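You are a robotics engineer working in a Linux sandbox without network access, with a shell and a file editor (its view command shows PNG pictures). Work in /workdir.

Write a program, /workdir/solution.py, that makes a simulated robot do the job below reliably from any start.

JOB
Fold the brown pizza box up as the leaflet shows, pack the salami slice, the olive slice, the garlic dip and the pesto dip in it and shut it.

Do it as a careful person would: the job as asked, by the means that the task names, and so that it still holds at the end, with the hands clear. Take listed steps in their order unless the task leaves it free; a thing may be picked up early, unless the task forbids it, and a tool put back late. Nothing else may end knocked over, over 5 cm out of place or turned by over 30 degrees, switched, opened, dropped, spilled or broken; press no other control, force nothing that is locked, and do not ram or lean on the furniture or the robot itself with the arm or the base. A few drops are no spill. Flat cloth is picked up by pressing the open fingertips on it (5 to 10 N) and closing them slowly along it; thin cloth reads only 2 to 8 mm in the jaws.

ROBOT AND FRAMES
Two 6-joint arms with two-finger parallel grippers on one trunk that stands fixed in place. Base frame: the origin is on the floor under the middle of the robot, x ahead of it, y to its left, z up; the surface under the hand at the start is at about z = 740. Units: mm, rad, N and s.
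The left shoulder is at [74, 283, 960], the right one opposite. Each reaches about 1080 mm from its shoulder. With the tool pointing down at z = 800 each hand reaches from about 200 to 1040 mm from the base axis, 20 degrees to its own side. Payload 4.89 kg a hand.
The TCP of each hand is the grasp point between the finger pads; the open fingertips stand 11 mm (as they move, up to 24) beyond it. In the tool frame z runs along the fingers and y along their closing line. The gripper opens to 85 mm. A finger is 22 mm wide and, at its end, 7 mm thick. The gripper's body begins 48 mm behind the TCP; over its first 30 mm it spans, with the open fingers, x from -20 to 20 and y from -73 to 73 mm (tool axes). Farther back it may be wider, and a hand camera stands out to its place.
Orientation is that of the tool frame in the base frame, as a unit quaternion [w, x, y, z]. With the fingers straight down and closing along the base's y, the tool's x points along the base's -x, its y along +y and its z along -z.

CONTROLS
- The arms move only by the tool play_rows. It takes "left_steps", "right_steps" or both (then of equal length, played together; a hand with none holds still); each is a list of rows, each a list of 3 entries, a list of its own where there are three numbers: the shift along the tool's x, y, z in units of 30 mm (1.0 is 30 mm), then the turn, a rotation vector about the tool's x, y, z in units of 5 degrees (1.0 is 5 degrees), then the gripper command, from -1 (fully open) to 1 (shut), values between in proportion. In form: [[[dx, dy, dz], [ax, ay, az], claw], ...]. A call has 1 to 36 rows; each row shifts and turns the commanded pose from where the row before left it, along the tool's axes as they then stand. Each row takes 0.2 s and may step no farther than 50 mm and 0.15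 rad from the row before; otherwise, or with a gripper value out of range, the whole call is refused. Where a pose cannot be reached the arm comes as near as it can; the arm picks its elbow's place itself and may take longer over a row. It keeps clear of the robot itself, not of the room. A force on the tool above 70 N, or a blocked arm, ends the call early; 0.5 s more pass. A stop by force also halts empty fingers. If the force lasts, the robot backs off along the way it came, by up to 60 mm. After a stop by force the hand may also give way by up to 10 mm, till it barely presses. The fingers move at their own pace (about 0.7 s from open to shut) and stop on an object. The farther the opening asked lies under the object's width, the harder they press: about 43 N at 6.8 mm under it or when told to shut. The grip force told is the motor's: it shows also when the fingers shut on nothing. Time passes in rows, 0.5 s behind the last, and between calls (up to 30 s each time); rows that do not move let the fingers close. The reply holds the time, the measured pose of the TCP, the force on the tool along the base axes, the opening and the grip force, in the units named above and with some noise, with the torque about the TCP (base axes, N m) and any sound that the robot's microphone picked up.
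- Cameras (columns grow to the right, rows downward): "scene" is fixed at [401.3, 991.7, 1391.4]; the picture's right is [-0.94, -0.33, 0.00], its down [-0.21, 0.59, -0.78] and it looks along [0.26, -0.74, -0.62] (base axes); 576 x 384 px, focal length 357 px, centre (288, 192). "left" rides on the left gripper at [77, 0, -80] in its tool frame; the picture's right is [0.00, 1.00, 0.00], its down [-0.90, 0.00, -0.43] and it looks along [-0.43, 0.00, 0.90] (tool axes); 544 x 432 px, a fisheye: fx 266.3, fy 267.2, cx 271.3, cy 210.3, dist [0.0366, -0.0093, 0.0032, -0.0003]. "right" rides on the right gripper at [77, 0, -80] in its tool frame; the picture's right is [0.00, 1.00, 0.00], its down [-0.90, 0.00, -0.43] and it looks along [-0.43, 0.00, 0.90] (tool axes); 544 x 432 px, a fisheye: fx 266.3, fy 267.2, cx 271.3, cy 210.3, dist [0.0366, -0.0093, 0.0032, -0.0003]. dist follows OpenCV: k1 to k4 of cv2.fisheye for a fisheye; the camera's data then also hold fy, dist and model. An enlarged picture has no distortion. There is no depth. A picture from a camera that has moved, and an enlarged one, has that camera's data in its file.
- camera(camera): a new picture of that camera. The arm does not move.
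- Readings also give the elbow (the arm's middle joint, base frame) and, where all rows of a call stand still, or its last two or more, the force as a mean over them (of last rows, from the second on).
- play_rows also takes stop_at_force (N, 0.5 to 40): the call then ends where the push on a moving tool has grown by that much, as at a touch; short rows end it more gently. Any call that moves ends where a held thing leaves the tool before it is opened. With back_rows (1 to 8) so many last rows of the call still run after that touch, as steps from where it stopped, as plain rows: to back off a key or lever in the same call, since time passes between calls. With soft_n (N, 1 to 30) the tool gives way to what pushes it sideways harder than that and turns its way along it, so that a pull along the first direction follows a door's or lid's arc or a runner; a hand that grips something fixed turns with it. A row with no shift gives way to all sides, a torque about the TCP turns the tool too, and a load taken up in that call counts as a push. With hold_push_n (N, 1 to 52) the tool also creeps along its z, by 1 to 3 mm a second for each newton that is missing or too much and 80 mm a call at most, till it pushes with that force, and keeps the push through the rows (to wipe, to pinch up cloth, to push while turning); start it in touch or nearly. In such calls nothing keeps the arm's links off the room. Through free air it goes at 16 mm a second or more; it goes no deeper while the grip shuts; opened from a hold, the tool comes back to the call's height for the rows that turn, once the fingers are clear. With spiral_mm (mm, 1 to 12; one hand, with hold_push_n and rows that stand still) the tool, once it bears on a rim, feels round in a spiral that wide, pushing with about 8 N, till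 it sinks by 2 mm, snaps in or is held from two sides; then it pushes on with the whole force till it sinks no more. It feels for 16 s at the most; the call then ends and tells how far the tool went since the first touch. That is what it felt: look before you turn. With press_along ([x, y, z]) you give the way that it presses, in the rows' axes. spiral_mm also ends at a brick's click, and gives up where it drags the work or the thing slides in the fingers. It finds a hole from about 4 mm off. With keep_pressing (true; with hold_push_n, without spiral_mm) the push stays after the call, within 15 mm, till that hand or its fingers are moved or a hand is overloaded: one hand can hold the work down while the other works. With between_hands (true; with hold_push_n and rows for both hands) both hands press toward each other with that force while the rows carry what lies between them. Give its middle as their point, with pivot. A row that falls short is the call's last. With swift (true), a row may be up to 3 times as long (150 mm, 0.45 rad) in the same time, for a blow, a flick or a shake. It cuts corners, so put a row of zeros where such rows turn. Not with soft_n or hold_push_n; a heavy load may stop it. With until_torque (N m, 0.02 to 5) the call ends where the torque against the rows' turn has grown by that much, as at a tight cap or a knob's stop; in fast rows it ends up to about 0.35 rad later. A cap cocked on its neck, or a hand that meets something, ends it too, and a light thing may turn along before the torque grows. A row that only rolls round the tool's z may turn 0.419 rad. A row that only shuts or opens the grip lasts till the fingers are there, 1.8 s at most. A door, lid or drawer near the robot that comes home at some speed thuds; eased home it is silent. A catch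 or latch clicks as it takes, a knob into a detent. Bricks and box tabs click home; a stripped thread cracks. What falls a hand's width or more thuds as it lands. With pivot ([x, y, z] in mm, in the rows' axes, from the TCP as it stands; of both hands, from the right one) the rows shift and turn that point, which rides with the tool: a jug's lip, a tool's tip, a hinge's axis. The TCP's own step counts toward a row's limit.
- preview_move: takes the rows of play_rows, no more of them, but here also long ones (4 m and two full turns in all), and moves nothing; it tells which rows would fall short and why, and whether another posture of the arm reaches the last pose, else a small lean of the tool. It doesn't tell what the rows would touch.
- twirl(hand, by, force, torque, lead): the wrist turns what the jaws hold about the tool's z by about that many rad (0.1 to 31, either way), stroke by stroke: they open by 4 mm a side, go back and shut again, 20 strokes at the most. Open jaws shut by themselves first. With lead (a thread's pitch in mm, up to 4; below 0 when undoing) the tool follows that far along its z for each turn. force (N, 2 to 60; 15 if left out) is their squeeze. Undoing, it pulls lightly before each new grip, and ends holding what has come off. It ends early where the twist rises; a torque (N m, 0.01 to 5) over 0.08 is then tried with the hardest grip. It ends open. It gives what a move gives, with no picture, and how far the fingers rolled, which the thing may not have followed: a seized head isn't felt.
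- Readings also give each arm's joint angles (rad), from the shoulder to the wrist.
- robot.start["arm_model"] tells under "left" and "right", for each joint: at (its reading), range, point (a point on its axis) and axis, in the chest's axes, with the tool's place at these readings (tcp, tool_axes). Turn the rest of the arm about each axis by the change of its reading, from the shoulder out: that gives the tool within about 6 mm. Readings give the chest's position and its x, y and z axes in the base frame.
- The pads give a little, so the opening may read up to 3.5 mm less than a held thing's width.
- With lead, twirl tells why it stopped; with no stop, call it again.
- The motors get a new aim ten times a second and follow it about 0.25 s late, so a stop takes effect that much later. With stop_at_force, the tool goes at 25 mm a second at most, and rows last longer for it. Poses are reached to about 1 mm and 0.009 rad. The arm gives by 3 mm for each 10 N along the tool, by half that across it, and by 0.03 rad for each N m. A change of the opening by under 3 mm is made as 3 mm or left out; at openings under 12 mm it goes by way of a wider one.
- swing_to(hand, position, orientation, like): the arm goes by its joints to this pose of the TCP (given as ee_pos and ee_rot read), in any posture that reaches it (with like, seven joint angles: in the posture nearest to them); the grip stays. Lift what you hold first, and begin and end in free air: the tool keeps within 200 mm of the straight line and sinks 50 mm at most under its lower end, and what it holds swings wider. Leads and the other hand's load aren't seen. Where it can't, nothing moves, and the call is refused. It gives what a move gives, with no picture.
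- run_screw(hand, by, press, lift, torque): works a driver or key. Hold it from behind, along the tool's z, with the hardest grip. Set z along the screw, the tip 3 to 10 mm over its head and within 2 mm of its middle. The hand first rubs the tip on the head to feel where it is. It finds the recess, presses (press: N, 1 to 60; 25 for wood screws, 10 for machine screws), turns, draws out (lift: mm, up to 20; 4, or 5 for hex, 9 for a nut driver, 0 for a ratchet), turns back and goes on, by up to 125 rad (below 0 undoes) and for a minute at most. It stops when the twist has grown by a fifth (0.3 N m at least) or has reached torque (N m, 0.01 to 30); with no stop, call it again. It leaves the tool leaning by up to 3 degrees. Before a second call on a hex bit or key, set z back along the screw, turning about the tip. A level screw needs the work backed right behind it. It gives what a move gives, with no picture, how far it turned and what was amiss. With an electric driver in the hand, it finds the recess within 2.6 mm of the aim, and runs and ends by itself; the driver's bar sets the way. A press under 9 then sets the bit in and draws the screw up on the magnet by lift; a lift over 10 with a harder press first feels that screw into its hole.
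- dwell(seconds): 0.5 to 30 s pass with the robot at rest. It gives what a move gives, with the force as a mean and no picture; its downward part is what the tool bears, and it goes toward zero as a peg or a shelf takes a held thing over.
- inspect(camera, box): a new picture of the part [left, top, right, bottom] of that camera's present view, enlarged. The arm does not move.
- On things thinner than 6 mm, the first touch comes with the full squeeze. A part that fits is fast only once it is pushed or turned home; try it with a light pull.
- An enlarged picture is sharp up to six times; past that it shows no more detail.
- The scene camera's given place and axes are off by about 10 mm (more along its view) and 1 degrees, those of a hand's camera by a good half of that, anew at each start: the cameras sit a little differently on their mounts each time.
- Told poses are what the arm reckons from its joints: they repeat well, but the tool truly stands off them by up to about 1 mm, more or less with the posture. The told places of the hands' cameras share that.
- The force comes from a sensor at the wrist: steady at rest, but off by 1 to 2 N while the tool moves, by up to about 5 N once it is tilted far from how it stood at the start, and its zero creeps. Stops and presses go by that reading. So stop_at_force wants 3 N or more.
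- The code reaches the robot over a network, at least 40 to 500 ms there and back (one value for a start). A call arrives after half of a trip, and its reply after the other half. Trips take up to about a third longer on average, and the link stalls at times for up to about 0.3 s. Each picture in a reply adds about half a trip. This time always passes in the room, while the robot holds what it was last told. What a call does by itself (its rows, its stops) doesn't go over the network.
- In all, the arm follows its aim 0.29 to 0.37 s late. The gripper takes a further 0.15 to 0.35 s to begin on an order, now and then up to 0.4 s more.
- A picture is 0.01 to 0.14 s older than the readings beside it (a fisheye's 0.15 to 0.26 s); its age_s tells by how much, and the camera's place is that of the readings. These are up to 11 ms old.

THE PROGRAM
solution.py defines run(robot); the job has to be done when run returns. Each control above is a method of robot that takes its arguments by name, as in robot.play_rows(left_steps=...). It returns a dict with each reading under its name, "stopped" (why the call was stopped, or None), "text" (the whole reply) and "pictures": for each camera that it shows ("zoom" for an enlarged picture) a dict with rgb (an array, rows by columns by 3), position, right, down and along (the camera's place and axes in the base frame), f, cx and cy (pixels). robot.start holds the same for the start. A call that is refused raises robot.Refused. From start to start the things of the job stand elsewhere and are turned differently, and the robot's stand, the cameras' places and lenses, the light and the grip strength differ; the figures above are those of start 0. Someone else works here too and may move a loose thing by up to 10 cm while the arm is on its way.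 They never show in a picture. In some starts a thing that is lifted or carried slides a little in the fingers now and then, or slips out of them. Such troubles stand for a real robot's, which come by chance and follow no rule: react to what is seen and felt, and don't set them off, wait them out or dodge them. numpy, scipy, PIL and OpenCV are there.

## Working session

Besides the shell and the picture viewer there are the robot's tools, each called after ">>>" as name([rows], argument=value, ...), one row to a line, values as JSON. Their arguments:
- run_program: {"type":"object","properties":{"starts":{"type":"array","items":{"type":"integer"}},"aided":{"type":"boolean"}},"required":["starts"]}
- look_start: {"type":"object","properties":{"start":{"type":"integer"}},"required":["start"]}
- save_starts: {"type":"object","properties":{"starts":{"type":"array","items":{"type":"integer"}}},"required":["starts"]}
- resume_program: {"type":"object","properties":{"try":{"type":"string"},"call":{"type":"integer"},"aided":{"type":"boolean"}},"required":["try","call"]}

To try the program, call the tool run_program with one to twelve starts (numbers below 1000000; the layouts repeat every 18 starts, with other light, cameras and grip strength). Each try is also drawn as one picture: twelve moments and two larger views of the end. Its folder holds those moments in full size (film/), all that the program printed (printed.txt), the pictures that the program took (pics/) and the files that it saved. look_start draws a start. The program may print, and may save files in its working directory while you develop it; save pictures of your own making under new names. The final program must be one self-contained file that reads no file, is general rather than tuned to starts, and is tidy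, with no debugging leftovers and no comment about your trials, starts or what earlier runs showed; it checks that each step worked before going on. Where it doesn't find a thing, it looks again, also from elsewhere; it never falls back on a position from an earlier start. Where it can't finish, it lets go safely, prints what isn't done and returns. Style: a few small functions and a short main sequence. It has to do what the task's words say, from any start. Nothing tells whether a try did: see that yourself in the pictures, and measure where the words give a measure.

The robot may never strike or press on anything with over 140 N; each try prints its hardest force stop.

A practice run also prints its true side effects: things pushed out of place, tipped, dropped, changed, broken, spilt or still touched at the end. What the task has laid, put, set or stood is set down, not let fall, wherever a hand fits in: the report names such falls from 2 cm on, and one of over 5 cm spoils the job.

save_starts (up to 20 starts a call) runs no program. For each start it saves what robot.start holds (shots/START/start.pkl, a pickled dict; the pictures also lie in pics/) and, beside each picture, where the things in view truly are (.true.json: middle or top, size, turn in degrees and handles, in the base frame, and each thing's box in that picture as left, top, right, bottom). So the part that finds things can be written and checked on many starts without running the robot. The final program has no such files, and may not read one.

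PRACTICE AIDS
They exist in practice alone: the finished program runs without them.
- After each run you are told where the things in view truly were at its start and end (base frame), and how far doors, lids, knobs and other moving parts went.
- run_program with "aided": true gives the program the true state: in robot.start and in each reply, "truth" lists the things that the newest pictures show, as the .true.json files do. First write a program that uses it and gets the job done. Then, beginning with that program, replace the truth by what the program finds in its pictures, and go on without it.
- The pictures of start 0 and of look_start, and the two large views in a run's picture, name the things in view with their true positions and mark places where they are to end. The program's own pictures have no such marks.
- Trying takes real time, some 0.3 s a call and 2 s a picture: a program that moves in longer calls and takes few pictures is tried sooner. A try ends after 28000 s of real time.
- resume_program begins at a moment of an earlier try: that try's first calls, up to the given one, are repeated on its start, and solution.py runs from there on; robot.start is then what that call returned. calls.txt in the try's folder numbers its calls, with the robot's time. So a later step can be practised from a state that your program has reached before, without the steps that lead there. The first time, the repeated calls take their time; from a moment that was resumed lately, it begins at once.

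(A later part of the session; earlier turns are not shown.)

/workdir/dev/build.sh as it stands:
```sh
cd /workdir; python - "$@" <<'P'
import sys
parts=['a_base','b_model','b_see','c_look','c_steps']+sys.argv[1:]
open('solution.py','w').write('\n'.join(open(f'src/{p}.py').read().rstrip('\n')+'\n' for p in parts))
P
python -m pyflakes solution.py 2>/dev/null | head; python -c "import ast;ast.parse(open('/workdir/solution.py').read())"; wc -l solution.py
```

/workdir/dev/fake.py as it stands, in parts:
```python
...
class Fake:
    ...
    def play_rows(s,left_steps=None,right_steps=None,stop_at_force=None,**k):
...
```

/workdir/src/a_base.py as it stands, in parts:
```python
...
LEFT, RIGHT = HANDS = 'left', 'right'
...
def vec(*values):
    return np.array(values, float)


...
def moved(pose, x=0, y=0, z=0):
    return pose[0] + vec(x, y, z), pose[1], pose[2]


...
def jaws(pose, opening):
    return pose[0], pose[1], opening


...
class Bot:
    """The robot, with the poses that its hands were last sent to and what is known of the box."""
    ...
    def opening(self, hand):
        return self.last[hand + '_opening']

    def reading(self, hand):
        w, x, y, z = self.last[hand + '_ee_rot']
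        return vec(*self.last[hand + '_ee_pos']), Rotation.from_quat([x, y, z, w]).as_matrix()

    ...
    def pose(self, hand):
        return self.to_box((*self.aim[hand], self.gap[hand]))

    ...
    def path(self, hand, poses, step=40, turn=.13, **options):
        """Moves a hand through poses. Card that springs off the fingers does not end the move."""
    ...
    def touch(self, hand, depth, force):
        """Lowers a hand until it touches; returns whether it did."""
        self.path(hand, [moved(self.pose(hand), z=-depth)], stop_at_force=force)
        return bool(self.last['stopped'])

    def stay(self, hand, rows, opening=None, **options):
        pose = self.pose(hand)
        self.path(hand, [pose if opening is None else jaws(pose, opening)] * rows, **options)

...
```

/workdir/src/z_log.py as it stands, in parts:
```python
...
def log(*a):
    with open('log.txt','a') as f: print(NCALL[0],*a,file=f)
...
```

```bash
cd /workdir; python dev/ls.py 055 5 | cut -c1-170
```

```text
055_start20 calls 279 fits 21 maxerr [2.7 1.4 0.3] drags 2 crease 4 pinch 5 crease-grip 2 
055_start21 calls 299 fits 21 maxerr [1.6 0.9 0.4] drags 2 crease 4 pinch 5 crease-grip 2 
     246 let_go r (56.3 -347.5 34.7) d (0.0 0.0 0.0) F (-0.3 0.1 1.3) op 39.3 0.0 | (-0.6 -0.6 0.2) TOUCH
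     247 let_go r (56.2 -347.4 34.7) d (0.0 0.0 0.0) F (-0.2 -0.0 1.4) op 39.3 0.0 | (-0.6 -0.6 0.0) TOUCH
     248 let_go r (56.2 -347.4 34.7) d (0.0 0.0 0.0) F (-0.5 -0.2 0.2) op 54.1 0.1 | (-0.7 -0.8 0.1) 
     249 let_go r (46.0 -348.1 72.8) d (0.1 -0.4 -0.6) F (-0.2 0.1 -0.8) op 54.1 0.0 | (-0.3 -0.9 0.0) 
     250 let_go r (45.9 -348.1 113.1) d (0.0 -0.4 -0.3) F (-0.4 -0.3 -0.2) op 54.1 0.0 | (-0.5 -0.5 0.3) 
055_start23 calls 280 fits 21 maxerr [1.4 2.3 0.4] drags 2 crease 4 pinch 5 crease-grip 2 
055_start25 calls 278 fits 21 maxerr [1.9 3.2 0.5] drags 2 crease 4 pinch 5 crease-grip 2 
     145 FIT near wing True 239 err (0.2 3.2 0.3) dev (5.6) [150, 113, 148, 237, 239, 239]
055_start27 calls 280 fits 21 maxerr [1.  2.4 0.5] drags 2 crease 4 pinch 5 crease-grip 2 
055_start29 calls 279 fits 21 maxerr [2.6 1.3 0.2] drags 2 crease 4 pinch 5 crease-grip 2 
055_start31 calls 286 fits 22 maxerr [1.3 1.7 0.4] drags 3 crease 4 pinch 6 crease-grip 2 
     178 FOOD find_food salami slice 0.47 (739.6 -192.5 750.0) err (0.6 -0.5 0.0) yaw 6 tilt 0
055_start32 calls 272 fits 20 maxerr [2.6 2.2 0.3] drags 1 crease 4 pinch 5 crease-grip 2 
055_start34 calls 305 fits 21 maxerr [1.9 1.1 0.2] drags 2 crease 4 pinch 5 crease-grip 2 
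     254 let_go r (50.7 38.6 71.5) d (-0.1 0.0 0.2) F (1.0 1.0 0.8) op 69.2 0.0 | (-0.3 1.0 -0.2) 
     255 let_go r (42.0 33.1 110.3) d (0.2 -0.5 0.4) F (0.7 1.2 -0.1) op 69.2 0.0 | (-0.5 1.2 0.0) 
     256 let_go r (41.9 33.1 149.5) d (0.1 -0.5 -0.4) F (0.9 1.1 0.1) op 69.2 0.1 | (-0.6 0.6 -1.3) 
     257 let_go r (41.9 33.5 169.8) d (0.0 0.4 -0.2) F (0.9 1.3 0.0) op 69.2 0.1 | (-0.0 0.2 0.0) 
055_start36 calls 298 fits 24 maxerr [2.2 2.5 0.7] drags 2 crease 4 pinch 5 crease-grip 2 
     128 FIT far back ear True 308 err (2.2 1.2 0.7) dev (-34.0) [308, 295, 272, 272, 272, 269]
     190 FOOD find_food salami slice 0.49 (918.7 -106.9 750.0) err (-2.3 1.1 0.0) yaw -1 tilt 0
055_start46 calls 316 fits 23 maxerr [2.  1.4 0.2] drags 2 crease 4 pinch 5 crease-grip 2 
     264 let_go r (-148.3 -288.5 33.9) d (0.0 0.0 0.0) F (-0.2 1.2 2.5) op 39.7 0.0 | (-1.7 -0.4 0.3) TOUCH
     265 let_go r (-148.4 -288.5 33.9) d (0.0 0.0 0.0) F (-0.2 1.1 2.6) op 39.7 0.0 | (-1.3 -0.5 -0.1) TOUCH
     266 let_go r (-148.4 -288.5 33.9) d (0.0 0.0 0.0) F (-0.4 1.1 2.3) op 54.5 0.0 | (-1.7 -0.5 0.3) 
     267 let_go r (-158.2 -291.0 72.8) d (0.3 -0.1 0.3) F (-0.1 0.8 1.5) op 54.5 0.0 | (-1.2 -0.4 0.6) 
     268 let_go r (-158.3 -290.9 112.4) d (0.3 0.0 -0.1) F (-0.4 1.1 1.5) op 54.5 0.0 | (-1.3 -0.1 0.2) 
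055_start53 calls 295 fits 23 maxerr [1.3 1.4 0.6] drags 2 crease 4 pinch 5 crease-grip 2 
```

View /workdir/runs/055_start46/film.png

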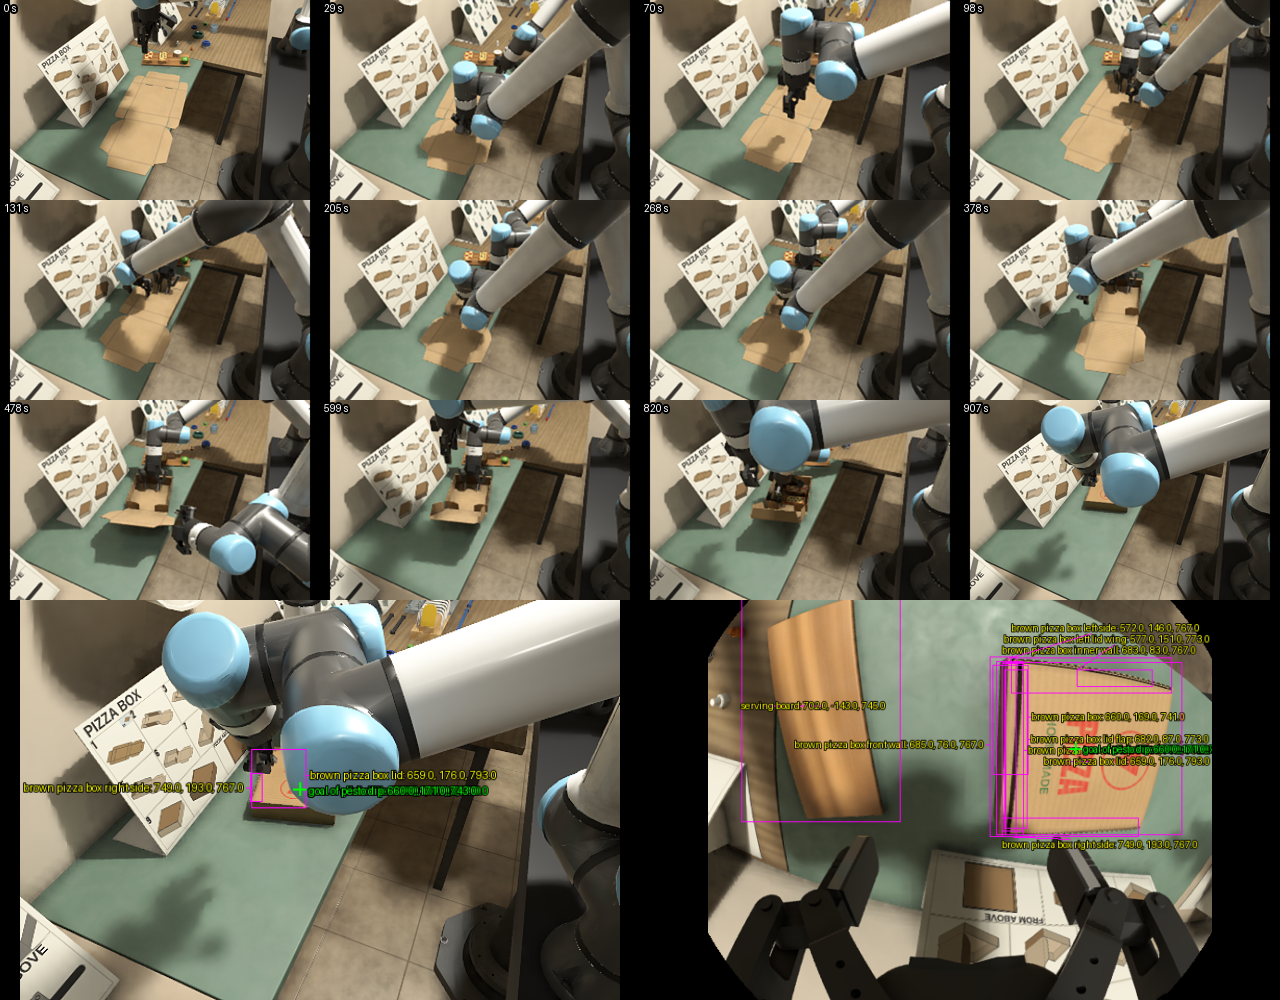

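```bash
cd /workdir; f(){ awk -v a=$2 -v b=$3 '$1>=a && $1<=b' runs/055_start$1/log.txt | sed -E 's/\| \([^)]*\)//; s/ d \([^)]*\)//; s/stopped in row ([0-9]+) \(right hand\): the held thing left.*/LEFT\1/' | cut -c1-130; }; echo 21; f 21 232 262 | grep -v let_go; echo 34; f 34 236 268 | grep -v let_go; echo 46; f 46 250 278 | grep -v let_go
```

```text
21
232 pack_one r (50.2 -33.3 130.4) F (0.1 -0.1 -0.8) op 52.5 0.1  
233 find_food r (-136.5 -302.5 241.4) F (0.4 0.2 -0.4) op 85.3 0.1  
234 FOOD find_food pesto dip 0.77 (822.6 -158.9 750.0) err (0.6 0.1 0.0) yaw 0 tilt 0
235 look_closely r (56.5 -348.9 152.5) F (-0.5 -0.3 -0.3) op 54.1 0.2  
237 look_closely r (57.1 -349.2 78.8) F (-0.3 -0.5 0.1) op 54.1 0.0  
238 FOOD look_closely pesto dip 0.38 (827.6 -156.9 740.0) err (54.6 -22.9 -10.0) yaw 0 tilt 0
238 FOOD look_closely pesto dip 0.43 (821.6 -157.9 750.0) err (48.6 -23.9 0.0) yaw 0 tilt 0
239 take r (55.8 -346.3 75.3) F (-0.2 -0.4 0.3) op 54.1 0.1  
240 take r (56.0 -346.4 43.8) F (0.4 -0.2 -0.3) op 54.1 0.1  
241 take r (55.6 -347.6 43.6) F (-0.0 -0.1 0.0) op 39.3 0.1  
242 take r (56.5 -347.5 95.9) F (-0.2 -0.1 -0.9) op 39.3 0.1  
243 dwell (-0.6 -0.6 0.0) (-0.1 -0.1 -0.6)
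244 dwell (-0.4 -0.5 0.1) (0.0 -0.3 -0.7)
245 dwell (-0.6 -0.7 -0.2) (-0.3 -0.1 -0.7)
252 find_food r (-136.3 -303.4 240.1) F (0.4 -0.1 -0.1) op 85.3 0.1  
253 FOOD find_food pesto dip 0.82 (772.6 -134.9 750.0) err (-0.4 -0.9 0.0) yaw 0 tilt 0
254 look_closely r (15.9 -309.8 152.7) F (-0.2 -0.7 0.0) op 54.3 0.1  
256 look_closely r (16.1 -310.4 78.8) F (-0.5 -0.4 0.1) op 54.3 0.0  
257 FOOD look_closely pesto dip 0.60 (780.6 -134.9 740.0) err (7.6 -0.9 -10.0) yaw 0 tilt 0
257 FOOD look_closely pesto dip 0.83 (773.6 -133.9 750.0) err (0.6 0.1 0.0) yaw 0 tilt 0
258 take r (17.8 -309.0 75.9) F (-0.2 -0.3 0.3) op 54.3 0.0  
259 take r (17.5 -309.3 43.5) F (-0.7 -0.4 0.4) op 54.3 0.0  
260 take r (17.3 -309.6 43.0) F (-0.5 -0.9 1.0) op 42.9 15.5  
261 take r (17.0 -309.5 94.8) F (-0.4 -0.4 -0.9) op 42.9 15.7  
262 put r (49.3 40.5 94.4) F (-0.2 -0.7 -0.8) op 42.9 15.6  
34
236 look_closely r (136.3 -346.0 153.7) F (0.7 1.0 0.2) op 54.5 0.1  
238 look_closely r (136.3 -345.8 78.0) F (1.1 0.5 0.5) op 54.5 0.2  
239 FOOD look_closely pesto dip 0.63 (900.0 -109.6 740.0) err (4.0 2.4 -10.0) yaw 0 tilt 0
239 FOOD look_closely pesto dip 0.82 (894.0 -111.6 750.0) err (-2.0 0.4 0.0) yaw 0 tilt 0
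240 take r (135.0 -346.1 75.6) F (0.8 0.6 0.7) op 54.5 0.0  
241 take r (135.3 -346.3 44.0) F (0.9 0.9 0.1) op 54.5 0.2  
242 take r (134.2 -346.1 43.3) F (0.7 1.4 0.6) op 43.2 15.1  
243 take r (134.2 -346.6 95.2) F (0.6 1.2 -0.3) op 43.2 15.4  
244 put r (109.1 -231.5 96.3) F (0.8 0.8 0.2) op 39.5 0.1  LEFT5
245 put r (50.0 39.7 94.4) F (0.9 0.9 0.3) op 39.5 0.1  
246 put r (49.6 40.2 35.2) F (0.7 1.0 0.7) op 39.5 0.0  
247 put r (49.6 40.2 35.3) F (0.9 0.9 0.5) op 48.5 0.0  
248 put r (49.5 39.7 74.3) F (0.9 0.9 -0.1) op 48.5 0.1  
249 put r (49.7 40.0 110.2) F (0.5 0.9 0.1) op 48.5 0.1  
250 look_closely r (49.8 38.9 146.9) F (0.9 1.4 0.3) op 54.5 0.1  
252 look_closely r (50.8 38.6 71.3) F (1.1 1.0 0.9) op 54.5 0.1  
253 FOOD look_closely pesto dip 0.06 (688.7 232.8 743.0) err (-189.3 287.8 -7.0) yaw 0 tilt 0
258 find_food r (-132.4 -304.7 240.6) F (0.2 0.7 0.2) op 83.5 0.1  
259 FOOD find_food pesto dip 0.76 (877.0 -55.6 750.0) err (-1.0 -0.6 0.0) yaw 0 tilt 0
260 look_closely r (134.6 -285.9 153.7) F (0.8 0.5 -0.1) op 54.5 0.1  
262 look_closely r (134.7 -287.5 78.5) F (0.5 0.7 0.3) op 54.5 0.0  
263 FOOD look_closely pesto dip 0.54 (884.0 -54.6 740.0) err (6.0 0.4 -10.0) yaw 0 tilt 0
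263 FOOD look_closely pesto dip 0.76 (877.0 -54.6 750.0) err (-1.0 0.4 0.0) yaw 0 tilt 0
264 take r (135.4 -286.1 75.7) F (0.6 0.5 0.0) op 54.5 0.1  
265 take r (135.4 -286.1 44.3) F (0.4 0.9 0.7) op 54.5 0.1  
266 take r (135.5 -285.4 43.2) F (0.8 1.0 0.5) op 43.2 14.5  
267 take r (135.0 -285.3 95.5) F (0.7 0.8 -0.6) op 43.2 14.9  
268 put r (49.1 40.0 95.5) F (0.3 0.4 -0.4) op 43.2 15.0  
46
250 pack_one r (50.4 -33.1 130.1) F (-0.1 1.1 1.5) op 53.6 0.0  
251 find_food r (-171.2 -295.7 238.3) F (0.2 0.6 1.0) op 85.3 0.0  
252 FOOD find_food pesto dip 0.90 (589.0 -144.8 750.0) err (-3.0 -0.8 0.0) yaw 0 tilt 0
253 look_closely r (-149.7 -288.5 153.8) F (-0.8 1.0 2.0) op 54.5 0.0  
255 look_closely r (-150.4 -288.4 78.3) F (-0.3 0.7 1.6) op 54.5 0.0  
256 FOOD look_closely pesto dip 0.36 (596.0 -141.8 740.0) err (-77.0 22.2 -10.0) yaw 0 tilt 0
256 FOOD look_closely pesto dip 0.42 (591.0 -143.8 750.0) err (-82.0 20.2 0.0) yaw 0 tilt 0
257 take r (-147.5 -287.9 75.5) F (-0.4 1.0 2.2) op 54.5 0.0  
258 take r (-147.7 -288.0 43.3) F (-0.6 1.0 2.0) op 54.5 0.0  
259 take r (-147.7 -287.9 43.5) F (-0.5 1.1 2.1) op 39.7 0.1  
260 take r (-148.3 -288.1 95.6) F (-0.6 0.6 1.5) op 39.7 0.2  
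261 dwell (-1.4 -0.5 0.1) (-0.5 0.8 1.5)
262 dwell (-1.5 -0.4 0.2) (-0.5 0.6 1.3)
263 dwell (-1.5 -0.5 0.4) (-0.4 0.4 1.3)
270 find_food r (-170.3 -296.5 240.5) F (-0.4 0.4 1.2) op 85.3 0.1  
271 FOOD find_food pesto dip 0.76 (673.0 -164.8 750.0) err (-0.0 -0.8 0.0) yaw 0 tilt 0
272 look_closely r (-73.4 -327.9 152.7) F (-0.4 0.3 1.7) op 54.5 0.1  
274 look_closely r (-74.2 -328.2 78.5) F (-0.3 0.3 1.7) op 54.5 0.1  
275 FOOD look_closely pesto dip 0.58 (678.0 -161.8 740.0) err (5.0 2.2 -10.0) yaw 0 tilt 0
275 FOOD look_closely pesto dip 0.83 (672.0 -162.8 750.0) err (-1.0 1.2 0.0) yaw 0 tilt 0
276 take r (-74.6 -325.0 75.9) F (-0.1 0.1 2.4) op 54.5 0.1  
277 take r (-75.1 -325.2 43.4) F (-0.2 0.5 1.7) op 54.5 0.1  
278 take r (-74.8 -326.1 43.6) F (-0.4 0.6 2.1) op 43.5 10.9  
```

```bash
cd /workdir; python - <<'P'
import glob,re,collections
import numpy as np
D=collections.defaultdict(list)
for r in sorted(glob.glob('runs/05[45]_*')):
    best={}
    for l in open(r+'/log.txt'):
        w=l.split()
        if len(w)>5 and w[1]=='FOOD':
            inbox=l.split(')')[0].endswith('743.0')
            k=(w[0],w[2]+('_box' if inbox else ''),w[3]); best[k]=max(best.get(k,0),float(w[5]))
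    for k,v in best.items(): D[k[1:]].append(v)
for k in sorted(D): print(k,len(D[k]),np.sort(D[k])[:5],np.median(D[k]),max(D[k]))
P
for r in runs/055_*; do grep -E "^[0-9]+ (take|put) " $r/log.txt | sed -E 's/.* op ([0-9.]+) ([0-9.]+) \|.*/\1 \2/' | awk '$1>44.5 && $1<47.5{printf "%s ",$2}'; echo; done; grep -h "tuck_flap" runs/055_*/log.txt | awk 'NR%3==0' | cut -c1-110 | sed -E 's/tuck_flap r \([^)]*\)//'
```

```text
('find_food', 'garlic') 20 [0.27 0.62 0.64 0.75 0.79] 0.94 0.98
('find_food', 'olive') 18 [0.47 0.5  0.53 0.53 0.53] 0.5700000000000001 0.67
('find_food', 'pesto') 21 [0.57 0.69 0.74 0.74 0.75] 0.77 0.9
('find_food', 'salami') 20 [0.47 0.49 0.5  0.54 0.56] 0.605 0.66
('look_closely', 'garlic') 19 [0.49 0.7  0.87 0.87 0.9 ] 0.92 0.95
('look_closely', 'olive') 18 [0.64 0.65 0.67 0.68 0.68] 0.725 0.81
('look_closely', 'pesto') 21 [0.42 0.43 0.76 0.76 0.78] 0.83 0.88
('look_closely', 'salami') 18 [0.59 0.62 0.63 0.65 0.65] 0.71 0.79
('look_closely_box', 'garlic') 18 [0.44 0.9  0.92 0.92 0.92] 0.93 0.96
('look_closely_box', 'olive') 18 [0.61 0.72 0.72 0.72 0.74] 0.755 0.81
('look_closely_box', 'pesto') 19 [0.06 0.76 0.79 0.82 0.83] 0.86 0.92
('look_closely_box', 'salami') 18 [0.65 0.66 0.68 0.68 0.69] 0.715 0.76
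('pack_box', 'garlic') 18 [0.96 0.96 0.97 0.97 0.97] 0.97 0.99
('pack_box', 'olive') 18 [0.65 0.71 0.71 0.72 0.76] 0.79 0.84
('pack_box', 'pesto') 18 [0.69 0.8  0.8  0.81 0.82] 0.85 0.89
('pack_box', 'salami') 18 [0.04 0.67 0.73 0.74 0.74] 0.75 0.8
1.8 1.7 1.4 1.5 1.5 1.8 1.7 1.1 
2.2 2.6 1.7 1.5 2.3 1.8 1.8 1.7 
0.9 1.4 1.7 1.0 1.1 1.8 0.8 1.5 1.5 
2.1 1.6 1.3 1.5 1.6 1.7 1.2 1.5 
1.7 2.1 1.6 1.9 1.9 1.2 1.1 1.6 
2.0 1.4 1.5 1.4 2.1 1.1 0.9 1.2 

1.9 1.5 1.8 2.2 1.3 1.8 1.9 1.6 
2.7 1.8 1.4 2.0 1.6 1.6 1.8 1.1 1.2 
2.0 1.4 1.2 1.2 1.9 1.5 1.8 1.7 
0.3 0.8 0.7 1.4 1.1 0.4 1.3 1.2 1.3 2.3 
2.4 2.0 2.1 1.9 2.1 1.2 1.8 1.9 
271  d (0.6 -0.8 0.7) F (0.2 -0.8 0.3) op 0.0 26.0 | (1.0 -0.2 0.7) 
290  d (0.1 0.2 -0.2) F (0.2 0.2 -0.3) op 0.0 27.4 | (-0.3 -0.6 0.7) 
271  d (-0.8 -0.4 1.1) F (0.7 -0.9 0.9) op 0.0 18.0 | (1.0 -0.5 0.4) 
269  d (-0.9 -0.8 1.1) F (1.4 0.4 0.5) op 0.0 26.7 | (-1.1 0.6 0.3) 
271  d (-0.1 -1.1 1.2) F (-1.7 -2.5 1.3) op 0.0 27.0 | (0.7 2.2 -0.7) 
270  d (-0.5 -1.5 0.6) F (-1.0 -0.7 -0.1) op 0.0 27.0 | (1.1 1.5 1.1) 
277  d (-0.1 -0.6 1.3) F (-0.3 1.0 -0.9) op 0.0 28.7 | (-0.3 0.7 1.4) 
263  d (0.2 0.2 0.2) F (0.8 -0.1 -0.6) op 0.0 23.2 | (-0.6 -0.7 -2.0) 
295  d (-0.2 -0.7 1.3) F (0.7 1.3 5.6) op 20.8 0.1 | (-0.8 1.8 -0.4) 
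288  d (-0.6 -0.5 1.1) F (-0.4 1.7 3.3) op 22.0 0.1 | (-1.2 2.7 -1.6) 
306  d (1.0 -0.5 0.6) F (-0.1 3.3 4.5) op 22.0 0.0 | (-3.2 -0.3 0.5) 
285  d (-0.5 0.2 1.7) F (1.0 1.3 1.8) op 21.6 0.1 | (-0.2 0.4 1.3) 
```

```bash
cd /workdir; f(){ awk -v a=$2 -v b=$3 '$1>=a && $1<=b' runs/$1/log.txt | sed -E 's/\| \([^)]*\)//; s/ d \([^)]*\)//; s/stopped in row ([0-9]+) \(right hand\): the held thing left.*/LEFT\1/' | cut -c1-130; }; f 055_start31 181 215 | grep -v "pack_one\|look_closely r\|find_food r"; grep -E "FOOD look_closely garlic dip 0\.4[49]" runs/05[45]*/log.txt | cut -c1-140; f 055_start46 190 222 | grep -E "take|put|dwell" 
```

```text
182 FOOD look_closely salami slice 0.56 (743.6 -197.5 740.0) err (4.6 -5.5 -10.0) yaw 0 tilt 0
182 FOOD look_closely salami slice 0.71 (740.6 -192.5 750.0) err (1.6 -0.5 0.0) yaw 0 tilt 0
183 take r (-23.2 -356.5 67.2) F (-0.2 -0.4 0.0) op 60.0 0.1  
184 take r (-23.0 -356.5 35.0) F (0.1 -0.0 0.1) op 60.0 0.1  
185 take r (-22.9 -356.4 35.5) F (-0.2 -0.0 2.7) op 44.5 2.7  
186 take r (-23.2 -356.3 86.6) F (-0.5 -0.2 -0.3) op 44.5 1.7  
187 put r (-28.5 -31.5 86.2) F (-0.6 0.4 -0.8) op 44.5 2.5  
188 put r (-28.9 -31.7 28.4) F (-0.7 0.6 0.0) op 44.5 2.2  TOUCH
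189 put r (-28.9 -31.7 28.4) F (-0.7 0.8 -0.3) op 54.4 0.1  
190 put r (-29.3 -32.0 67.8) F (0.0 0.5 -0.5) op 54.4 0.1  
191 put r (-29.2 -32.1 110.6) F (-0.8 1.1 -0.8) op 54.4 0.1  
195 FOOD look_closely salami slice 0.66 (645.3 122.9 743.0) err (1.3 0.9 0.0) yaw -0 tilt 0
199 FOOD find_food olive slice 0.60 (811.6 -154.5 750.0) err (0.6 -1.5 0.0) yaw -2 tilt 0
203 FOOD look_closely olive slice 0.57 (815.6 -159.5 740.0) err (4.6 -6.5 -10.0) yaw 1 tilt 0
203 FOOD look_closely olive slice 0.77 (812.6 -154.5 750.0) err (1.6 -1.5 0.0) yaw 1 tilt 0
204 take r (56.0 -339.8 68.1) F (-0.4 -0.2 -0.3) op 60.0 0.0  
205 take r (56.0 -339.6 35.3) F (-0.2 -0.1 0.0) op 60.0 0.0  
206 take r (56.8 -340.5 35.1) F (-0.8 0.0 2.7) op 44.0 3.5  
207 take r (56.3 -340.5 85.7) F (-0.4 -0.2 -0.7) op 43.5 2.5  
208 put r (-27.6 40.2 87.2) F (-0.7 0.5 -1.2) op 43.5 2.9  
209 put r (-27.5 40.0 28.0) F (-0.9 0.5 -0.3) op 43.5 2.9  TOUCH
210 put r (-27.5 40.0 28.0) F (-0.7 0.6 -0.1) op 54.4 0.0  
211 put r (-27.8 39.6 68.2) F (-0.5 1.3 -0.9) op 54.4 0.0  
212 put r (-27.0 40.5 109.8) F (-0.3 0.8 -0.6) op 54.4 0.1  
runs/054_start33/log.txt:199 FOOD look_closely garlic dip 0.49 (889.1 -288.7 750.0) err (-10.9 -55.7 0.0) yaw 0 tilt 0
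runs/055_start36/log.txt:249 FOOD look_closely garlic dip 0.44 (715.7 167.0 743.0) err (-1.3 -0.0 0.0) yaw 0 tilt 0
192 take r (61.2 -311.5 67.2) F (-0.0 1.1 1.1) op 59.2 0.1  
193 take r (61.6 -311.4 35.3) F (-0.1 0.9 1.0) op 59.2 0.0  
194 take r (61.7 -311.5 34.6) F (0.2 1.3 1.2) op 46.7 0.3  LEFT7
195 take r (61.8 -311.5 35.0) F (0.2 1.7 0.9) op 46.7 0.8  LEFT1
196 take r (61.9 -311.5 35.0) F (0.0 1.7 0.8) op 46.4 0.7  
197 take r (61.2 -311.4 86.7) F (-0.4 1.3 0.0) op 46.4 1.4  
198 put r (-28.5 -31.9 86.9) F (-0.8 0.6 1.1) op 46.4 1.1  
199 put r (-28.1 -31.8 27.9) F (-0.0 0.6 3.1) op 46.4 0.4  
200 put r (-28.1 -31.7 27.1) F (-0.0 0.7 1.9) op 54.5 0.0  
201 put r (-28.1 -32.0 66.5) F (-0.8 0.6 1.7) op 54.5 0.1  
202 put r (-28.6 -31.8 110.9) F (-0.4 0.5 1.3) op 54.5 0.0  
215 take r (-19.4 -316.9 66.6) F (-0.3 0.9 1.0) op 60.0 0.0  
216 take r (-19.3 -316.8 34.6) F (-0.1 1.5 0.9) op 60.0 0.0  
217 take r (-19.9 -318.3 35.0) F (0.2 1.0 1.6) op 46.1 1.3  
218 take r (-19.9 -317.9 87.4) F (-0.0 1.1 -0.7) op 46.1 1.2  
219 put r (-28.5 39.6 87.4) F (-0.1 0.8 0.5) op 46.1 1.3  
220 put r (-28.2 39.4 28.0) F (-0.0 0.7 3.3) op 46.1 2.3  
221 put r (-28.0 39.3 27.1) F (-0.4 0.6 2.0) op 53.9 0.0  
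222 put r (-28.4 39.3 67.2) F (-0.5 0.6 0.9) op 53.9 0.0  
```

```bash
cd /workdir; for r in runs/055_*; do echo -n "$(basename $r | cut -c10-): "; grep -E "^[0-9]+ (take|put) " $r/log.txt | sed -E 's/.* op ([0-9.]+) ([0-9.]+) \|.*/\1 \2/' | awk '{if($1<47.5 && $2>.25 && p>47.5) printf "[%s>",p; if($1<47.5 && $2>.25) {printf " %s",$1; s+=$2;n++} else if(n){printf " F%.1f>%s] ",s/n,$1; s=0;n=0}; p=$1}'; echo; done; cat runs/055_start31/calls.txt | sed -n '183,187p;204,208p' | tr '\n' ';'; echo; cat runs/055_start46/calls.txt | sed -n '192,198p' | tr '\n' ';'; echo;  cat runs/055_start20/calls.txt | sed -n '172,182p' | tr '\n' ';'
```

```text
20: [59.0> 46.1 46.1 46.1 46.1 F1.6>53.6] [59.0> 46.1 46.1 46.1 46.1 F1.5>53.6] [54.4> 43.6 43.6 43.6 43.6 F13.7>48.2] [54.4> 43.6 43.6 43.6 43.6 F13.5>48.2] 
21: [60.1> 45.5 45.2 45.2 45.2 F2.0>54.3] [60.1> 45.5 45.5 45.5 45.5 F1.9>54.3] [54.9> 43.7 43.7 43.7 43.7 F16.4>48.4] [54.3> 42.9 42.9 42.9 42.9 F15.5>48.1] 
23: [59.2> 46.4 46.4 46.4 46.4 46.4 F1.2>54.0] [59.6> 46.4 46.0 46.0 46.4 F1.4>54.0] [54.0> 43.6 43.6 43.6 43.2 F8.8>48.4] [53.6> 42.8 42.8 42.8 42.8 F8.6>48.4] 
25: [59.1> 45.9 45.9 45.9 45.9 F1.6>54.1] [59.1> 45.9 45.9 45.9 45.9 F1.5>53.5] [54.5> 43.2 43.2 43.2 43.2 F19.6>47.9] [54.1> 43.6 43.6 43.6 43.6 F19.3>48.5] 
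27: [60.1> 45.1 45.1 45.1 44.9 F1.8>53.9] [60.5> 46.0 46.0 46.0 46.0 F1.4>53.7] [54.3> 43.1 43.1 43.1 43.1 F12.4>48.4] [54.3> 42.9 42.9 42.9 42.9 F12.3>48.0] 
29: [60.5> 46.1 46.1 46.1 46.1 F1.6>54.0] [60.5> 46.1 46.1 46.1 46.1 F1.3>53.6] [54.0> 43.6 43.6 43.6 43.6 F19.6>47.9] [54.7> 43.2 43.2 43.2 43.2 F16.9>47.9] 
31: [60.0> 44.5 44.5 44.5 44.5 F2.3>54.4] [60.0> 44.0 43.5 43.5 43.5 F3.0>54.4] [54.4> 43.5 43.5 43.5 43.5 F18.3>48.0] [54.1> 43.2 43.2 43.2 43.2 F18.5>48.0] 
32: [60.1> 46.1 46.1 46.1 46.1 F1.9>53.6] [60.5> 46.1 46.1 46.1 46.1 F1.6>53.6] [54.0> 42.8 42.8 42.8 42.8 F14.6>47.9] [54.0> 42.8 42.8 42.8 42.8 F17.5>47.9] 
34: [60.0> 44.8 44.8 44.8 44.8 F2.0>53.5] [60.5> 46.0 46.0 46.0 46.0 46.0 F1.5>53.5] [54.5> 42.8 42.8 42.8 42.8 F12.2>48.0] [54.5> 43.2 43.2 F15.2>39.5] [54.5> 43.2 43.2 43.2 43.2 F14.8>48.0] 
36: [59.2> 46.0 46.0 46.0 46.0 F1.4>53.9] [59.2> 46.0 46.0 46.0 46.0 F1.7>53.9] [54.3> 43.6 43.6 43.6 43.6 F16.6>48.4] [53.7> 43.6 43.6 43.6 43.6 F15.2>48.4] 
46: [59.2> 46.7 46.7 46.4 46.4 46.4 46.4 F0.8>54.5] [60.0> 46.1 46.1 46.1 46.1 F1.5>53.9] [53.6> 43.5 43.5 43.5 43.5 F11.1>48.4] [54.5> 43.5 43.5 43.5 43.5 F11.2>48.7] 
53: [59.2> 44.8 44.8 44.8 44.8 F2.1>53.6] [60.4> 46.0 46.0 45.6 45.6 F1.8>53.6] [54.0> 43.6 43.6 43.6 43.6 F19.3>48.0] [54.0> 43.6 43.6 43.6 43.6 F19.8>48.4] 
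183 617.5 s play_rows;184 619.7 s play_rows;185 622.6 s play_rows;186 624.3 s play_rows;187 627.8 s play_rows;204 653.8 s play_rows;205 656.0 s play_rows;206 658.5 s play_rows;207 660.3 s play_rows;208 664.4 s play_rows;
192 654.6 s play_rows;193 656.9 s play_rows;194 660.1 s play_rows;195 662.1 s play_rows;196 663.3 s play_rows;197 665.0 s play_rows;198 668.6 s play_rows;
172 565.9 s play_rows;173 566.1 s camera;174 567.7 s play_rows;175 567.9 s camera;176 569.4 s play_rows;177 571.4 s play_rows;178 573.8 s play_rows;179 575.4 s play_rows;180 579.3 s play_rows;181 582.9 s play_rows;182 584.9 s play_rows;
```

```bash
cd /workdir; cat > solution.py <<'P'
import numpy as np
def run(robot):
    def rows(*ws, move=0):
        r = robot.play_rows(right_steps=[[[0,0,move if i==0 else 0],[0,0,0],1-2*w/85] for i,w in enumerate(ws)])
        return r['right_opening'], r['time']
    V = {'54x3,45.5x4': [[54]*3+[45.5]*4], '45.5x4': [[45.5]*4], '45.5': [[45.5]], '54|45.5': [[54],[45.5]],
         'ramp': [[56,52.5,49,45.5]], '49|45.5': [[49],[45.5]]}
    with open('log.txt','w') as f:
        for name, calls in V.items():
            out=[]
            for k in range(14):
                t0=rows(70,60,60)[1]
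                for c in calls: w,t=rows(*c, move=.01*(-1)**k if len(c)>4 else 0)
                out.append(w)
            print(name, ' '.join('%.1f'%w for w in out), 't %.1f'%(t-t0), file=f)
P
```

```text
(no output)
```

>>> run_program(starts=[31], aided=true)

```text
start 31: the program ran to its end; ended at 407 s after 196 calls; force stops 0; side effects: none; picture: runs/056_start31/film.png
truly, at the start (base frame, mm): brown pizza box middle [695.0, 209.0, 741.0], turned 14.0 degrees; salami slice middle [739.0, -192.0, 760.0], turned -62.0 degrees; brown pizza box inside top [695.0, 211.0, 743.0], turned 14.0 degrees; olive slice middle [811.0, -153.0, 760.0], turned -62.0 degrees; garlic dip middle [868.0, -83.0, 763.0], turned -62.0 degrees; pesto dip middle [936.0, -126.0, 763.0], turned -62.0 degrees; brown pizza box back wall middle [666.0, 328.0, 741.0], turned to -0.0 degrees (shut 90.0, open 0.0); brown pizza box right back ear middle [779.0, 355.0, 741.0], turned to 0.0 degrees (shut 90.0, open 0.0); soap valve middle [648.0, -305.0, 752.0], turned -90.0 degrees; brown pizza box right side middle [809.0, 238.0, 741.0], turned to 0.0 degrees (shut 90.0, open 0.0); bristle head middle [578.0, -375.0, 759.0], turned -90.0 degrees; leaflet middle [963.0, 203.0, 885.0], turned -92.0 degrees; pump spring middle [678.0, -375.0, 753.0], turned -90.0 degrees; brown pizza box lid middle [638.0, 441.0, 741.0], turned to 0.0 degrees (shut 90.0, open 0.0); brown pizza box right lid wing middle [741.0, 470.0, 741.0], turned to 0.0 degrees (shut 90.0, open 0.0); brown pizza box left back ear middle [553.0, 299.0, 741.0], turned to 0.0 degrees (shut 90.0, open 0.0)
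truly, at the end (base frame, mm): brown pizza box middle [695.0, 209.0, 741.0], turned 14.0 degrees; salami slice middle [739.0, -192.0, 760.0], turned -62.0 degrees; brown pizza box inside top [695.0, 211.0, 743.0], turned 14.0 degrees; olive slice middle [811.0, -153.0, 760.0], turned -62.0 degrees; garlic dip middle [868.0, -83.0, 763.0], turned -62.0 degrees; pesto dip middle [936.0, -126.0, 763.0], turned -62.0 degrees; brown pizza box back wall middle [666.0, 328.0, 741.0], turned to -0.0 degrees (shut 90.0, open 0.0); brown pizza box right back ear middle [779.0, 355.0, 741.0], turned to 0.0 degrees (shut 90.0, open 0.0); soap valve middle [648.0, -305.0, 752.0], turned -90.0 degrees; brown pizza box right side middle [809.0, 238.0, 741.0], turned to 0.0 degrees (shut 90.0, open 0.0); bristle head middle [578.0, -375.0, 759.0], turned -90.0 degrees; leaflet middle [963.0, 203.0, 885.0], turned -92.0 degrees; pump spring middle [678.0, -375.0, 753.0], turned -90.0 degrees; brown pizza box lid middle [638.0, 441.0, 741.0], turned to 0.0 degrees (shut 90.0, open 0.0); brown pizza box right lid wing middle [741.0, 470.0, 741.0], turned to 0.0 degrees (shut 90.0, open 0.0); brown pizza box left back ear middle [553.0, 299.0, 741.0], turned to 0.0 degrees (shut 90.0, open 0.0)
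truly, parts that move: brown pizza box back wall turns from 90 (shut) to 0 (open) degrees: -0 at the start, -0 to -0 on the way, -0 at the end; brown pizza box right back ear turns from 90 (shut) to 0 (open) degrees: 0 at the start, 0 to 0 on the way, 0 at the end; brown pizza box right side turns from 90 (shut) to 0 (open) degrees: 0 at the start, 0 to 0 on the way, 0 at the end; brown pizza box lid turns from 90 (shut) to 0 (open) degrees: 0 at the start, 0 to 0 on the way, 0 at the end; brown pizza box right lid wing turns from 90 (shut) to 0 (open) degrees: 0 at the start, 0 to 0 on the way, 0 at the end; brown pizza box left back ear turns from 90 (shut) to 0 (open) degrees: 0 at the start, 0 to 0 on the way, 0 at the end
```

```bash
cd /workdir; cat runs/056_start31/log.txt; bash dev/build.sh z_log
```

```text
54x3,45.5x4 45.1 45.1 45.1 45.1 45.1 45.6 45.6 45.6 45.6 46.1 46.1 46.1 46.1 46.1 t 3.0
45.5x4 46.1 46.1 46.1 46.1 46.1 46.1 46.1 45.1 45.1 45.6 45.6 45.6 45.6 45.6 t 2.3
45.5 45.6 45.6 46.1 46.1 46.1 46.1 46.1 46.1 45.1 45.1 45.1 45.1 45.6 46.1 t 1.5
54|45.5 46.1 46.1 46.1 46.1 46.1 46.1 46.1 46.1 46.1 46.1 45.1 45.1 45.1 45.1 t 3.3
ramp 46.1 46.1 46.1 45.6 45.6 45.1 45.1 46.1 46.1 45.6 45.1 45.1 46.1 45.6 t 1.7
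49|45.5 45.6 45.6 45.6 45.6 45.6 45.6 45.6 45.6 45.6 46.1 46.1 46.1 46.1 46.1 t 3.2
1171 solution.py
```

```bash
cd /workdir; cat > solution.py <<'P'
import numpy as np
def run(robot):
    def rows(*ws, move=0):
        r = robot.play_rows(right_steps=[[[0,0,move if i==0 else 0],[0,0,0],1-2*w/85] for i,w in enumerate(ws)])
        return r
    q=46.5
    V = {'54x3,qx4': [[54]*3+[q]*4], '54|q': [[54],[q]], 'qx4': [[q]*4], '54|50|q': [[54],[50.5],[q]], '54|q|q|q': [[54],[q],[q]*3,[q]*3]}
    with open('log.txt','w') as f:
      for dz in 0,-2.5:
        rows(60,60,move=dz/30)
        for name, calls in V.items():
            out=[]
            for k in range(8):
                rows(60,60)
                for c in calls: r=rows(*c)
                out.append('%.1f/%.1f%s'%(r['right_opening'],r['right_grasp_force'],'*' if r['stopped'] else ''))
            print(dz,name, *out, 'Fz',r['right_contact_force'][2], file=f)
    rows(60,60)
P
```

```text
(no output)
```

>>> resume_program(try="055_start31", call=205, aided=true)

```text
start 31: the program ran to its end; ended at 1104 s after 259 calls; force stops 0; side effects: none; picture: runs/057_start31/film.png
truly, at the start (base frame, mm): brown pizza box middle [695.0, 209.0, 741.0], turned 14.0 degrees; salami slice middle [739.0, -192.0, 760.0], turned -62.0 degrees; brown pizza box inside top [695.0, 211.0, 743.0], turned 14.0 degrees; olive slice middle [811.0, -153.0, 760.0], turned -62.0 degrees; garlic dip middle [868.0, -83.0, 763.0], turned -62.0 degrees; pesto dip middle [936.0, -126.0, 763.0], turned -62.0 degrees; brown pizza box back wall middle [666.0, 328.0, 741.0], turned to -0.0 degrees (shut 90.0, open 0.0); brown pizza box right back ear middle [779.0, 355.0, 741.0], turned to 0.0 degrees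 (shut 90.0, open 0.0); soap valve middle [648.0, -305.0, 752.0], turned -90.0 degrees; brown pizza box right side middle [809.0, 238.0, 741.0], turned to 0.0 degrees (shut 90.0, open 0.0); bristle head middle [578.0, -375.0, 759.0], turned -90.0 degrees; leaflet middle [963.0, 203.0, 885.0], turned -92.0 degrees; pump spring middle [678.0, -375.0, 753.0], turned -90.0 degrees; brown pizza box lid middle [638.0, 441.0, 741.0], turned to 0.0 degrees (shut 90.0, open 0.0); brown pizza box right lid wing middle [741.0, 470.0, 741.0], turned to 0.0 degrees (shut 90.0, open 0.0); brown pizza box left back ear middle [553.0, 299.0, 741.0], turned to 0.0 degrees (shut 90.0, open 0.0)
truly, at the end (base frame, mm): brown pizza box middle [660.0, 159.0, 741.0], turned 16.0 degrees; salami slice middle [644.0, 122.0, 753.0], turned 17.0 degrees; brown pizza box inside top [659.0, 160.0, 743.0], turned 16.0 degrees; olive slice middle [817.0, -161.0, 760.0], turned -61.0 degrees; garlic dip middle [868.0, -83.0, 763.0], turned -62.0 degrees; pesto dip middle [936.0, -126.0, 763.0], turned -62.0 degrees; serving board middle [827.0, -145.0, 745.0], turned -62.0 degrees; brown pizza box lid flap middle [582.0, 420.0, 907.0], turned to 66.1 degrees (shut 90.0, open 0.0); pump piston middle [748.0, -330.0, 754.0], turned -90.0 degrees; soap valve middle [648.0, -305.0, 752.0], turned -90.0 degrees; brown pizza box right lid wing middle [688.0, 373.0, 847.0], turned to 87.2 degrees (shut 90.0, open 0.0); brown pizza box right front ear middle [746.0, 87.0, 766.0], turned to 89.6 degrees (shut 90.0, open 0.0); brown pizza box lid middle [601.0, 358.0, 830.0], turned to 2.0 degrees (shut 90.0, open 0.0); brown pizza box front wall middle [687.0, 66.0, 767.0], turned to 89.4 degrees (shut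 90.0, open 0.0); brown pizza box wall top middle [686.0, 69.0, 792.0], turned to 87.4 degrees (shut 90.0, open 0.0); brown pizza box inner wall middle [685.0, 73.0, 767.0], turned to 91.8 degrees (shut 90.0, open 0.0)
truly, parts that move: brown pizza box back wall turns from 90 (shut) to 0 (open) degrees: -0 at the start, -0.1 to 88 on the way, 37.2 at the end; brown pizza box right back ear turns from 90 (shut) to 0 (open) degrees: 0 at the start, -5.1 to 144.4 on the way, 86.6 at the end; brown pizza box right side turns from 90 (shut) to 0 (open) degrees: 0 at the start, 0 to 137 on the way, 90.5 at the end; brown pizza box lid turns from 90 (shut) to 0 (open) degrees: 0 at the start, -0.5 to 13.8 on the way, 2 at the end; brown pizza box right lid wing turns from 90 (shut) to 0 (open) degrees: 0 at the start, 0 to 155.8 on the way, 87.2 at the end; brown pizza box left back ear turns from 90 (shut) to 0 (open) degrees: 0 at the start, -9.2 to 144 on the way, 86.3 at the end; brown pizza box left side turns from 90 (shut) to 0 (open) degrees: 0 at the start, 0 to 139 on the way, 90.3 at the end; brown pizza box left lid wing turns from 90 (shut) to 0 (open) degrees: 0 at the start, -0.2 to 156.9 on the way, 93.8 at the end
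```

```bash
cd /workdir; cat runs/057_start31/log.txt; bash dev/build.sh z_log
```

```text
0 54x3,qx4 45.6/1.9 46.7/1.2 45.6/2.0 45.6/1.6 46.7/1.4 46.1/1.6 45.6/1.9 45.6/1.9 Fz 1.6
0 54|q 46.7/1.5 45.6/1.6 46.7/1.0 46.1/2.3 46.1/1.4 45.6/1.7 45.1/1.5 46.1/1.8 Fz 2.2
0 qx4 45.6/2.0 46.7/1.5 46.1/1.9 45.1/2.2 46.7/1.6 46.1/1.7 46.4/1.2 46.7/1.7 Fz 1.1
0 54|50|q 46.1/1.2 45.6/1.9 46.7/1.6 45.6/2.0 46.7/1.2 45.6/2.4 46.1/1.8 46.1/1.6 Fz 0.7
0 54|q|q|q 45.6/1.7 45.1/2.0 46.7/0.7 45.1/1.7 46.7/1.7 45.6/2.2 45.6/2.1 46.1/1.3 Fz 1.6
-2.5 54x3,qx4 46.1/1.8 46.1/0.9 46.7/0.0* 45.1/1.2 45.1/1.0 45.1/0.7 46.4/0.2 47.2/1.4 Fz 0.6
-2.5 54|q 45.1/1.3 44.8/1.1 45.1/1.0 45.1/1.5 45.1/1.4 45.1/0.9 45.1/1.6 44.8/0.5 Fz 0.8
-2.5 qx4 45.1/1.7 45.1/1.7 45.1/1.0 46.4/0.8 46.7/1.0 45.1/0.4 45.1/0.9 45.1/0.8 Fz 1.0
-2.5 54|50|q 46.7/1.9 46.7/1.4 45.1/1.1 45.1/1.0 45.1/0.8 45.1/1.4 46.4/1.0 47.2/0.7 Fz 0.3
-2.5 54|q|q|q 46.7/0.9 45.1/1.4 45.1/0.8 44.8/0.8 45.1/1.7 45.1/1.0 45.1/1.1 44.8/1.2 Fz 1.2
1171 solution.py
```

```bash
cd /workdir; cat > src/z_exp.py <<'P'
def run(robot):
    bot = Bot(robot); p0 = bot.pose(RIGHT)
    def truth():
        r = robot.camera(camera=RIGHT); t = [t for t in r['truth'] if 'salami' in t['name']][0]
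        return vec(*t['centre']) - bot.reading(RIGHT)[0], t['tilt'], t['yaw']
    with open('log.txt', 'w') as f:
        print('rest', truth(), file=f)
        for q in 46.5, 46.5, 47.5, 47.5, 48, 48.5, 49:
            c = jaws(p0, q)
            bot.path(RIGHT, [jaws(p0, 54)] * 3 + [c] * 4); a = bot.opening(RIGHT), bot.last['right_grasp_force']
            bot.path(RIGHT, [moved(c, z=15), moved(c, z=40)], step=15); b = bot.last['right_grasp_force']
            bot.path(RIGHT, [moved(c, z=40, y=100), moved(c, z=40, y=100), moved(c, z=40)], step=25); d = bot.last['right_grasp_force']
            print(q, a, b, d, truth(), file=f)
            bot.path(RIGHT, [moved(c, z=10)]); bot.touch(RIGHT, 10, 3); bot.stay(RIGHT, 3, 58); bot.path(RIGHT, [jaws(p0, 58)])
P
bash dev/build.sh z_exp
```

```text
1124 solution.py
```

>>> resume_program(try="055_start46", call=193, aided=true)

```text
start 46: the program ran to its end; ended at 757 s after 58 calls; force stops 0; side effects: none; picture: runs/058_start46/film.png
truly, at the start (base frame, mm): brown pizza box middle [634.0, 182.0, 741.0], turned 9.0 degrees; salami slice middle [797.0, -111.0, 760.0], turned 109.0 degrees; brown pizza box inside top [634.0, 184.0, 743.0], turned 9.0 degrees; olive slice middle [719.0, -137.0, 760.0], turned 109.0 degrees; garlic dip middle [652.0, -197.0, 763.0], turned 109.0 degrees; pesto dip middle [592.0, -144.0, 763.0], turned 109.0 degrees; soap valve middle [598.0, -305.0, 752.0], turned -90.0 degrees; pump spring middle [628.0, -375.0, 753.0], turned -90.0 degrees; bristle head middle [528.0, -375.0, 759.0], turned -90.0 degrees; pump piston middle [698.0, -330.0, 754.0], turned -90.0 degrees; brown pizza box back wall middle [616.0, 303.0, 741.0], turned to -0.0 degrees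 (shut 90.0, open 0.0); brown pizza box right side middle [749.0, 200.0, 741.0], turned to 0.0 degrees (shut 90.0, open 0.0); brown pizza box left side middle [518.0, 165.0, 741.0], turned to -0.0 degrees (shut 90.0, open 0.0); brown pizza box front wall middle [652.0, 62.0, 741.0], turned to -0.0 degrees (shut 90.0, open 0.0); leaflet middle [907.0, 246.0, 885.0], turned -88.0 degrees; brown pizza box right back ear middle [731.0, 320.0, 741.0], turned to 0.0 degrees (shut 90.0, open 0.0)
truly, at the end (base frame, mm): brown pizza box middle [660.0, 171.0, 741.0], turned 15.0 degrees; salami slice middle [798.0, -119.0, 760.0], turned 109.0 degrees; brown pizza box inside top [659.0, 173.0, 743.0], turned 15.0 degrees; olive slice middle [719.0, -137.0, 760.0], turned 109.0 degrees; garlic dip middle [652.0, -197.0, 763.0], turned 109.0 degrees; pesto dip middle [592.0, -144.0, 763.0], turned 109.0 degrees; serving board middle [702.0, -143.0, 745.0], turned 109.0 degrees; brown pizza box lid flap middle [590.0, 435.0, 907.0], turned to 66.2 degrees (shut 90.0, open 0.0); brown pizza box right front ear middle [743.0, 97.0, 766.0], turned to 89.6 degrees (shut 90.0, open 0.0); brown pizza box front wall middle [684.0, 78.0, 767.0], turned to 89.4 degrees (shut 90.0, open 0.0); brown pizza box wall top middle [684.0, 81.0, 792.0], turned to 86.7 degrees (shut 90.0, open 0.0); brown pizza box inner wall middle [683.0, 85.0, 767.0], turned to 92.4 degrees (shut 90.0, open 0.0); brown pizza box right lid wing middle [692.0, 385.0, 847.0], turned to 93.0 degrees (shut 90.0, open 0.0); pump piston middle [698.0, -330.0, 754.0], turned -90.0 degrees; brown pizza box lid middle [607.0, 372.0, 830.0], turned to 1.9 degrees (shut 90.0, open 0.0); brown pizza box left front ear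 middle [624.0, 65.0, 766.0], turned to 89.6 degrees (shut 90.0, open 0.0)
truly, parts that move: brown pizza box back wall turns from 90 (shut) to 0 (open) degrees: -0 at the start, -0 to 86.9 on the way, 37.3 at the end; brown pizza box right side turns from 90 (shut) to 0 (open) degrees: 0 at the start, 0 to 137.9 on the way, 90.5 at the end; brown pizza box left side turns from 90 (shut) to 0 (open) degrees: -0 at the start, -0 to 139.2 on the way, 90.5 at the end; brown pizza box front wall turns from 90 (shut) to 0 (open) degrees: -0 at the start, -0.1 to 90.6 on the way, 89.4 at the end; brown pizza box right back ear turns from 90 (shut) to 0 (open) degrees: 0 at the start, -6.8 to 144.3 on the way, 86.6 at the end; brown pizza box left back ear turns from 90 (shut) to 0 (open) degrees: 0 at the start, -9.6 to 144.7 on the way, 86.5 at the end; brown pizza box lid turns from 90 (shut) to 0 (open) degrees: -0 at the start, -0.6 to 13.9 on the way, 1.9 at the end; brown pizza box right lid wing turns from 90 (shut) to 0 (open) degrees: 0 at the start, 0 to 155.4 on the way, 93 at the end
```

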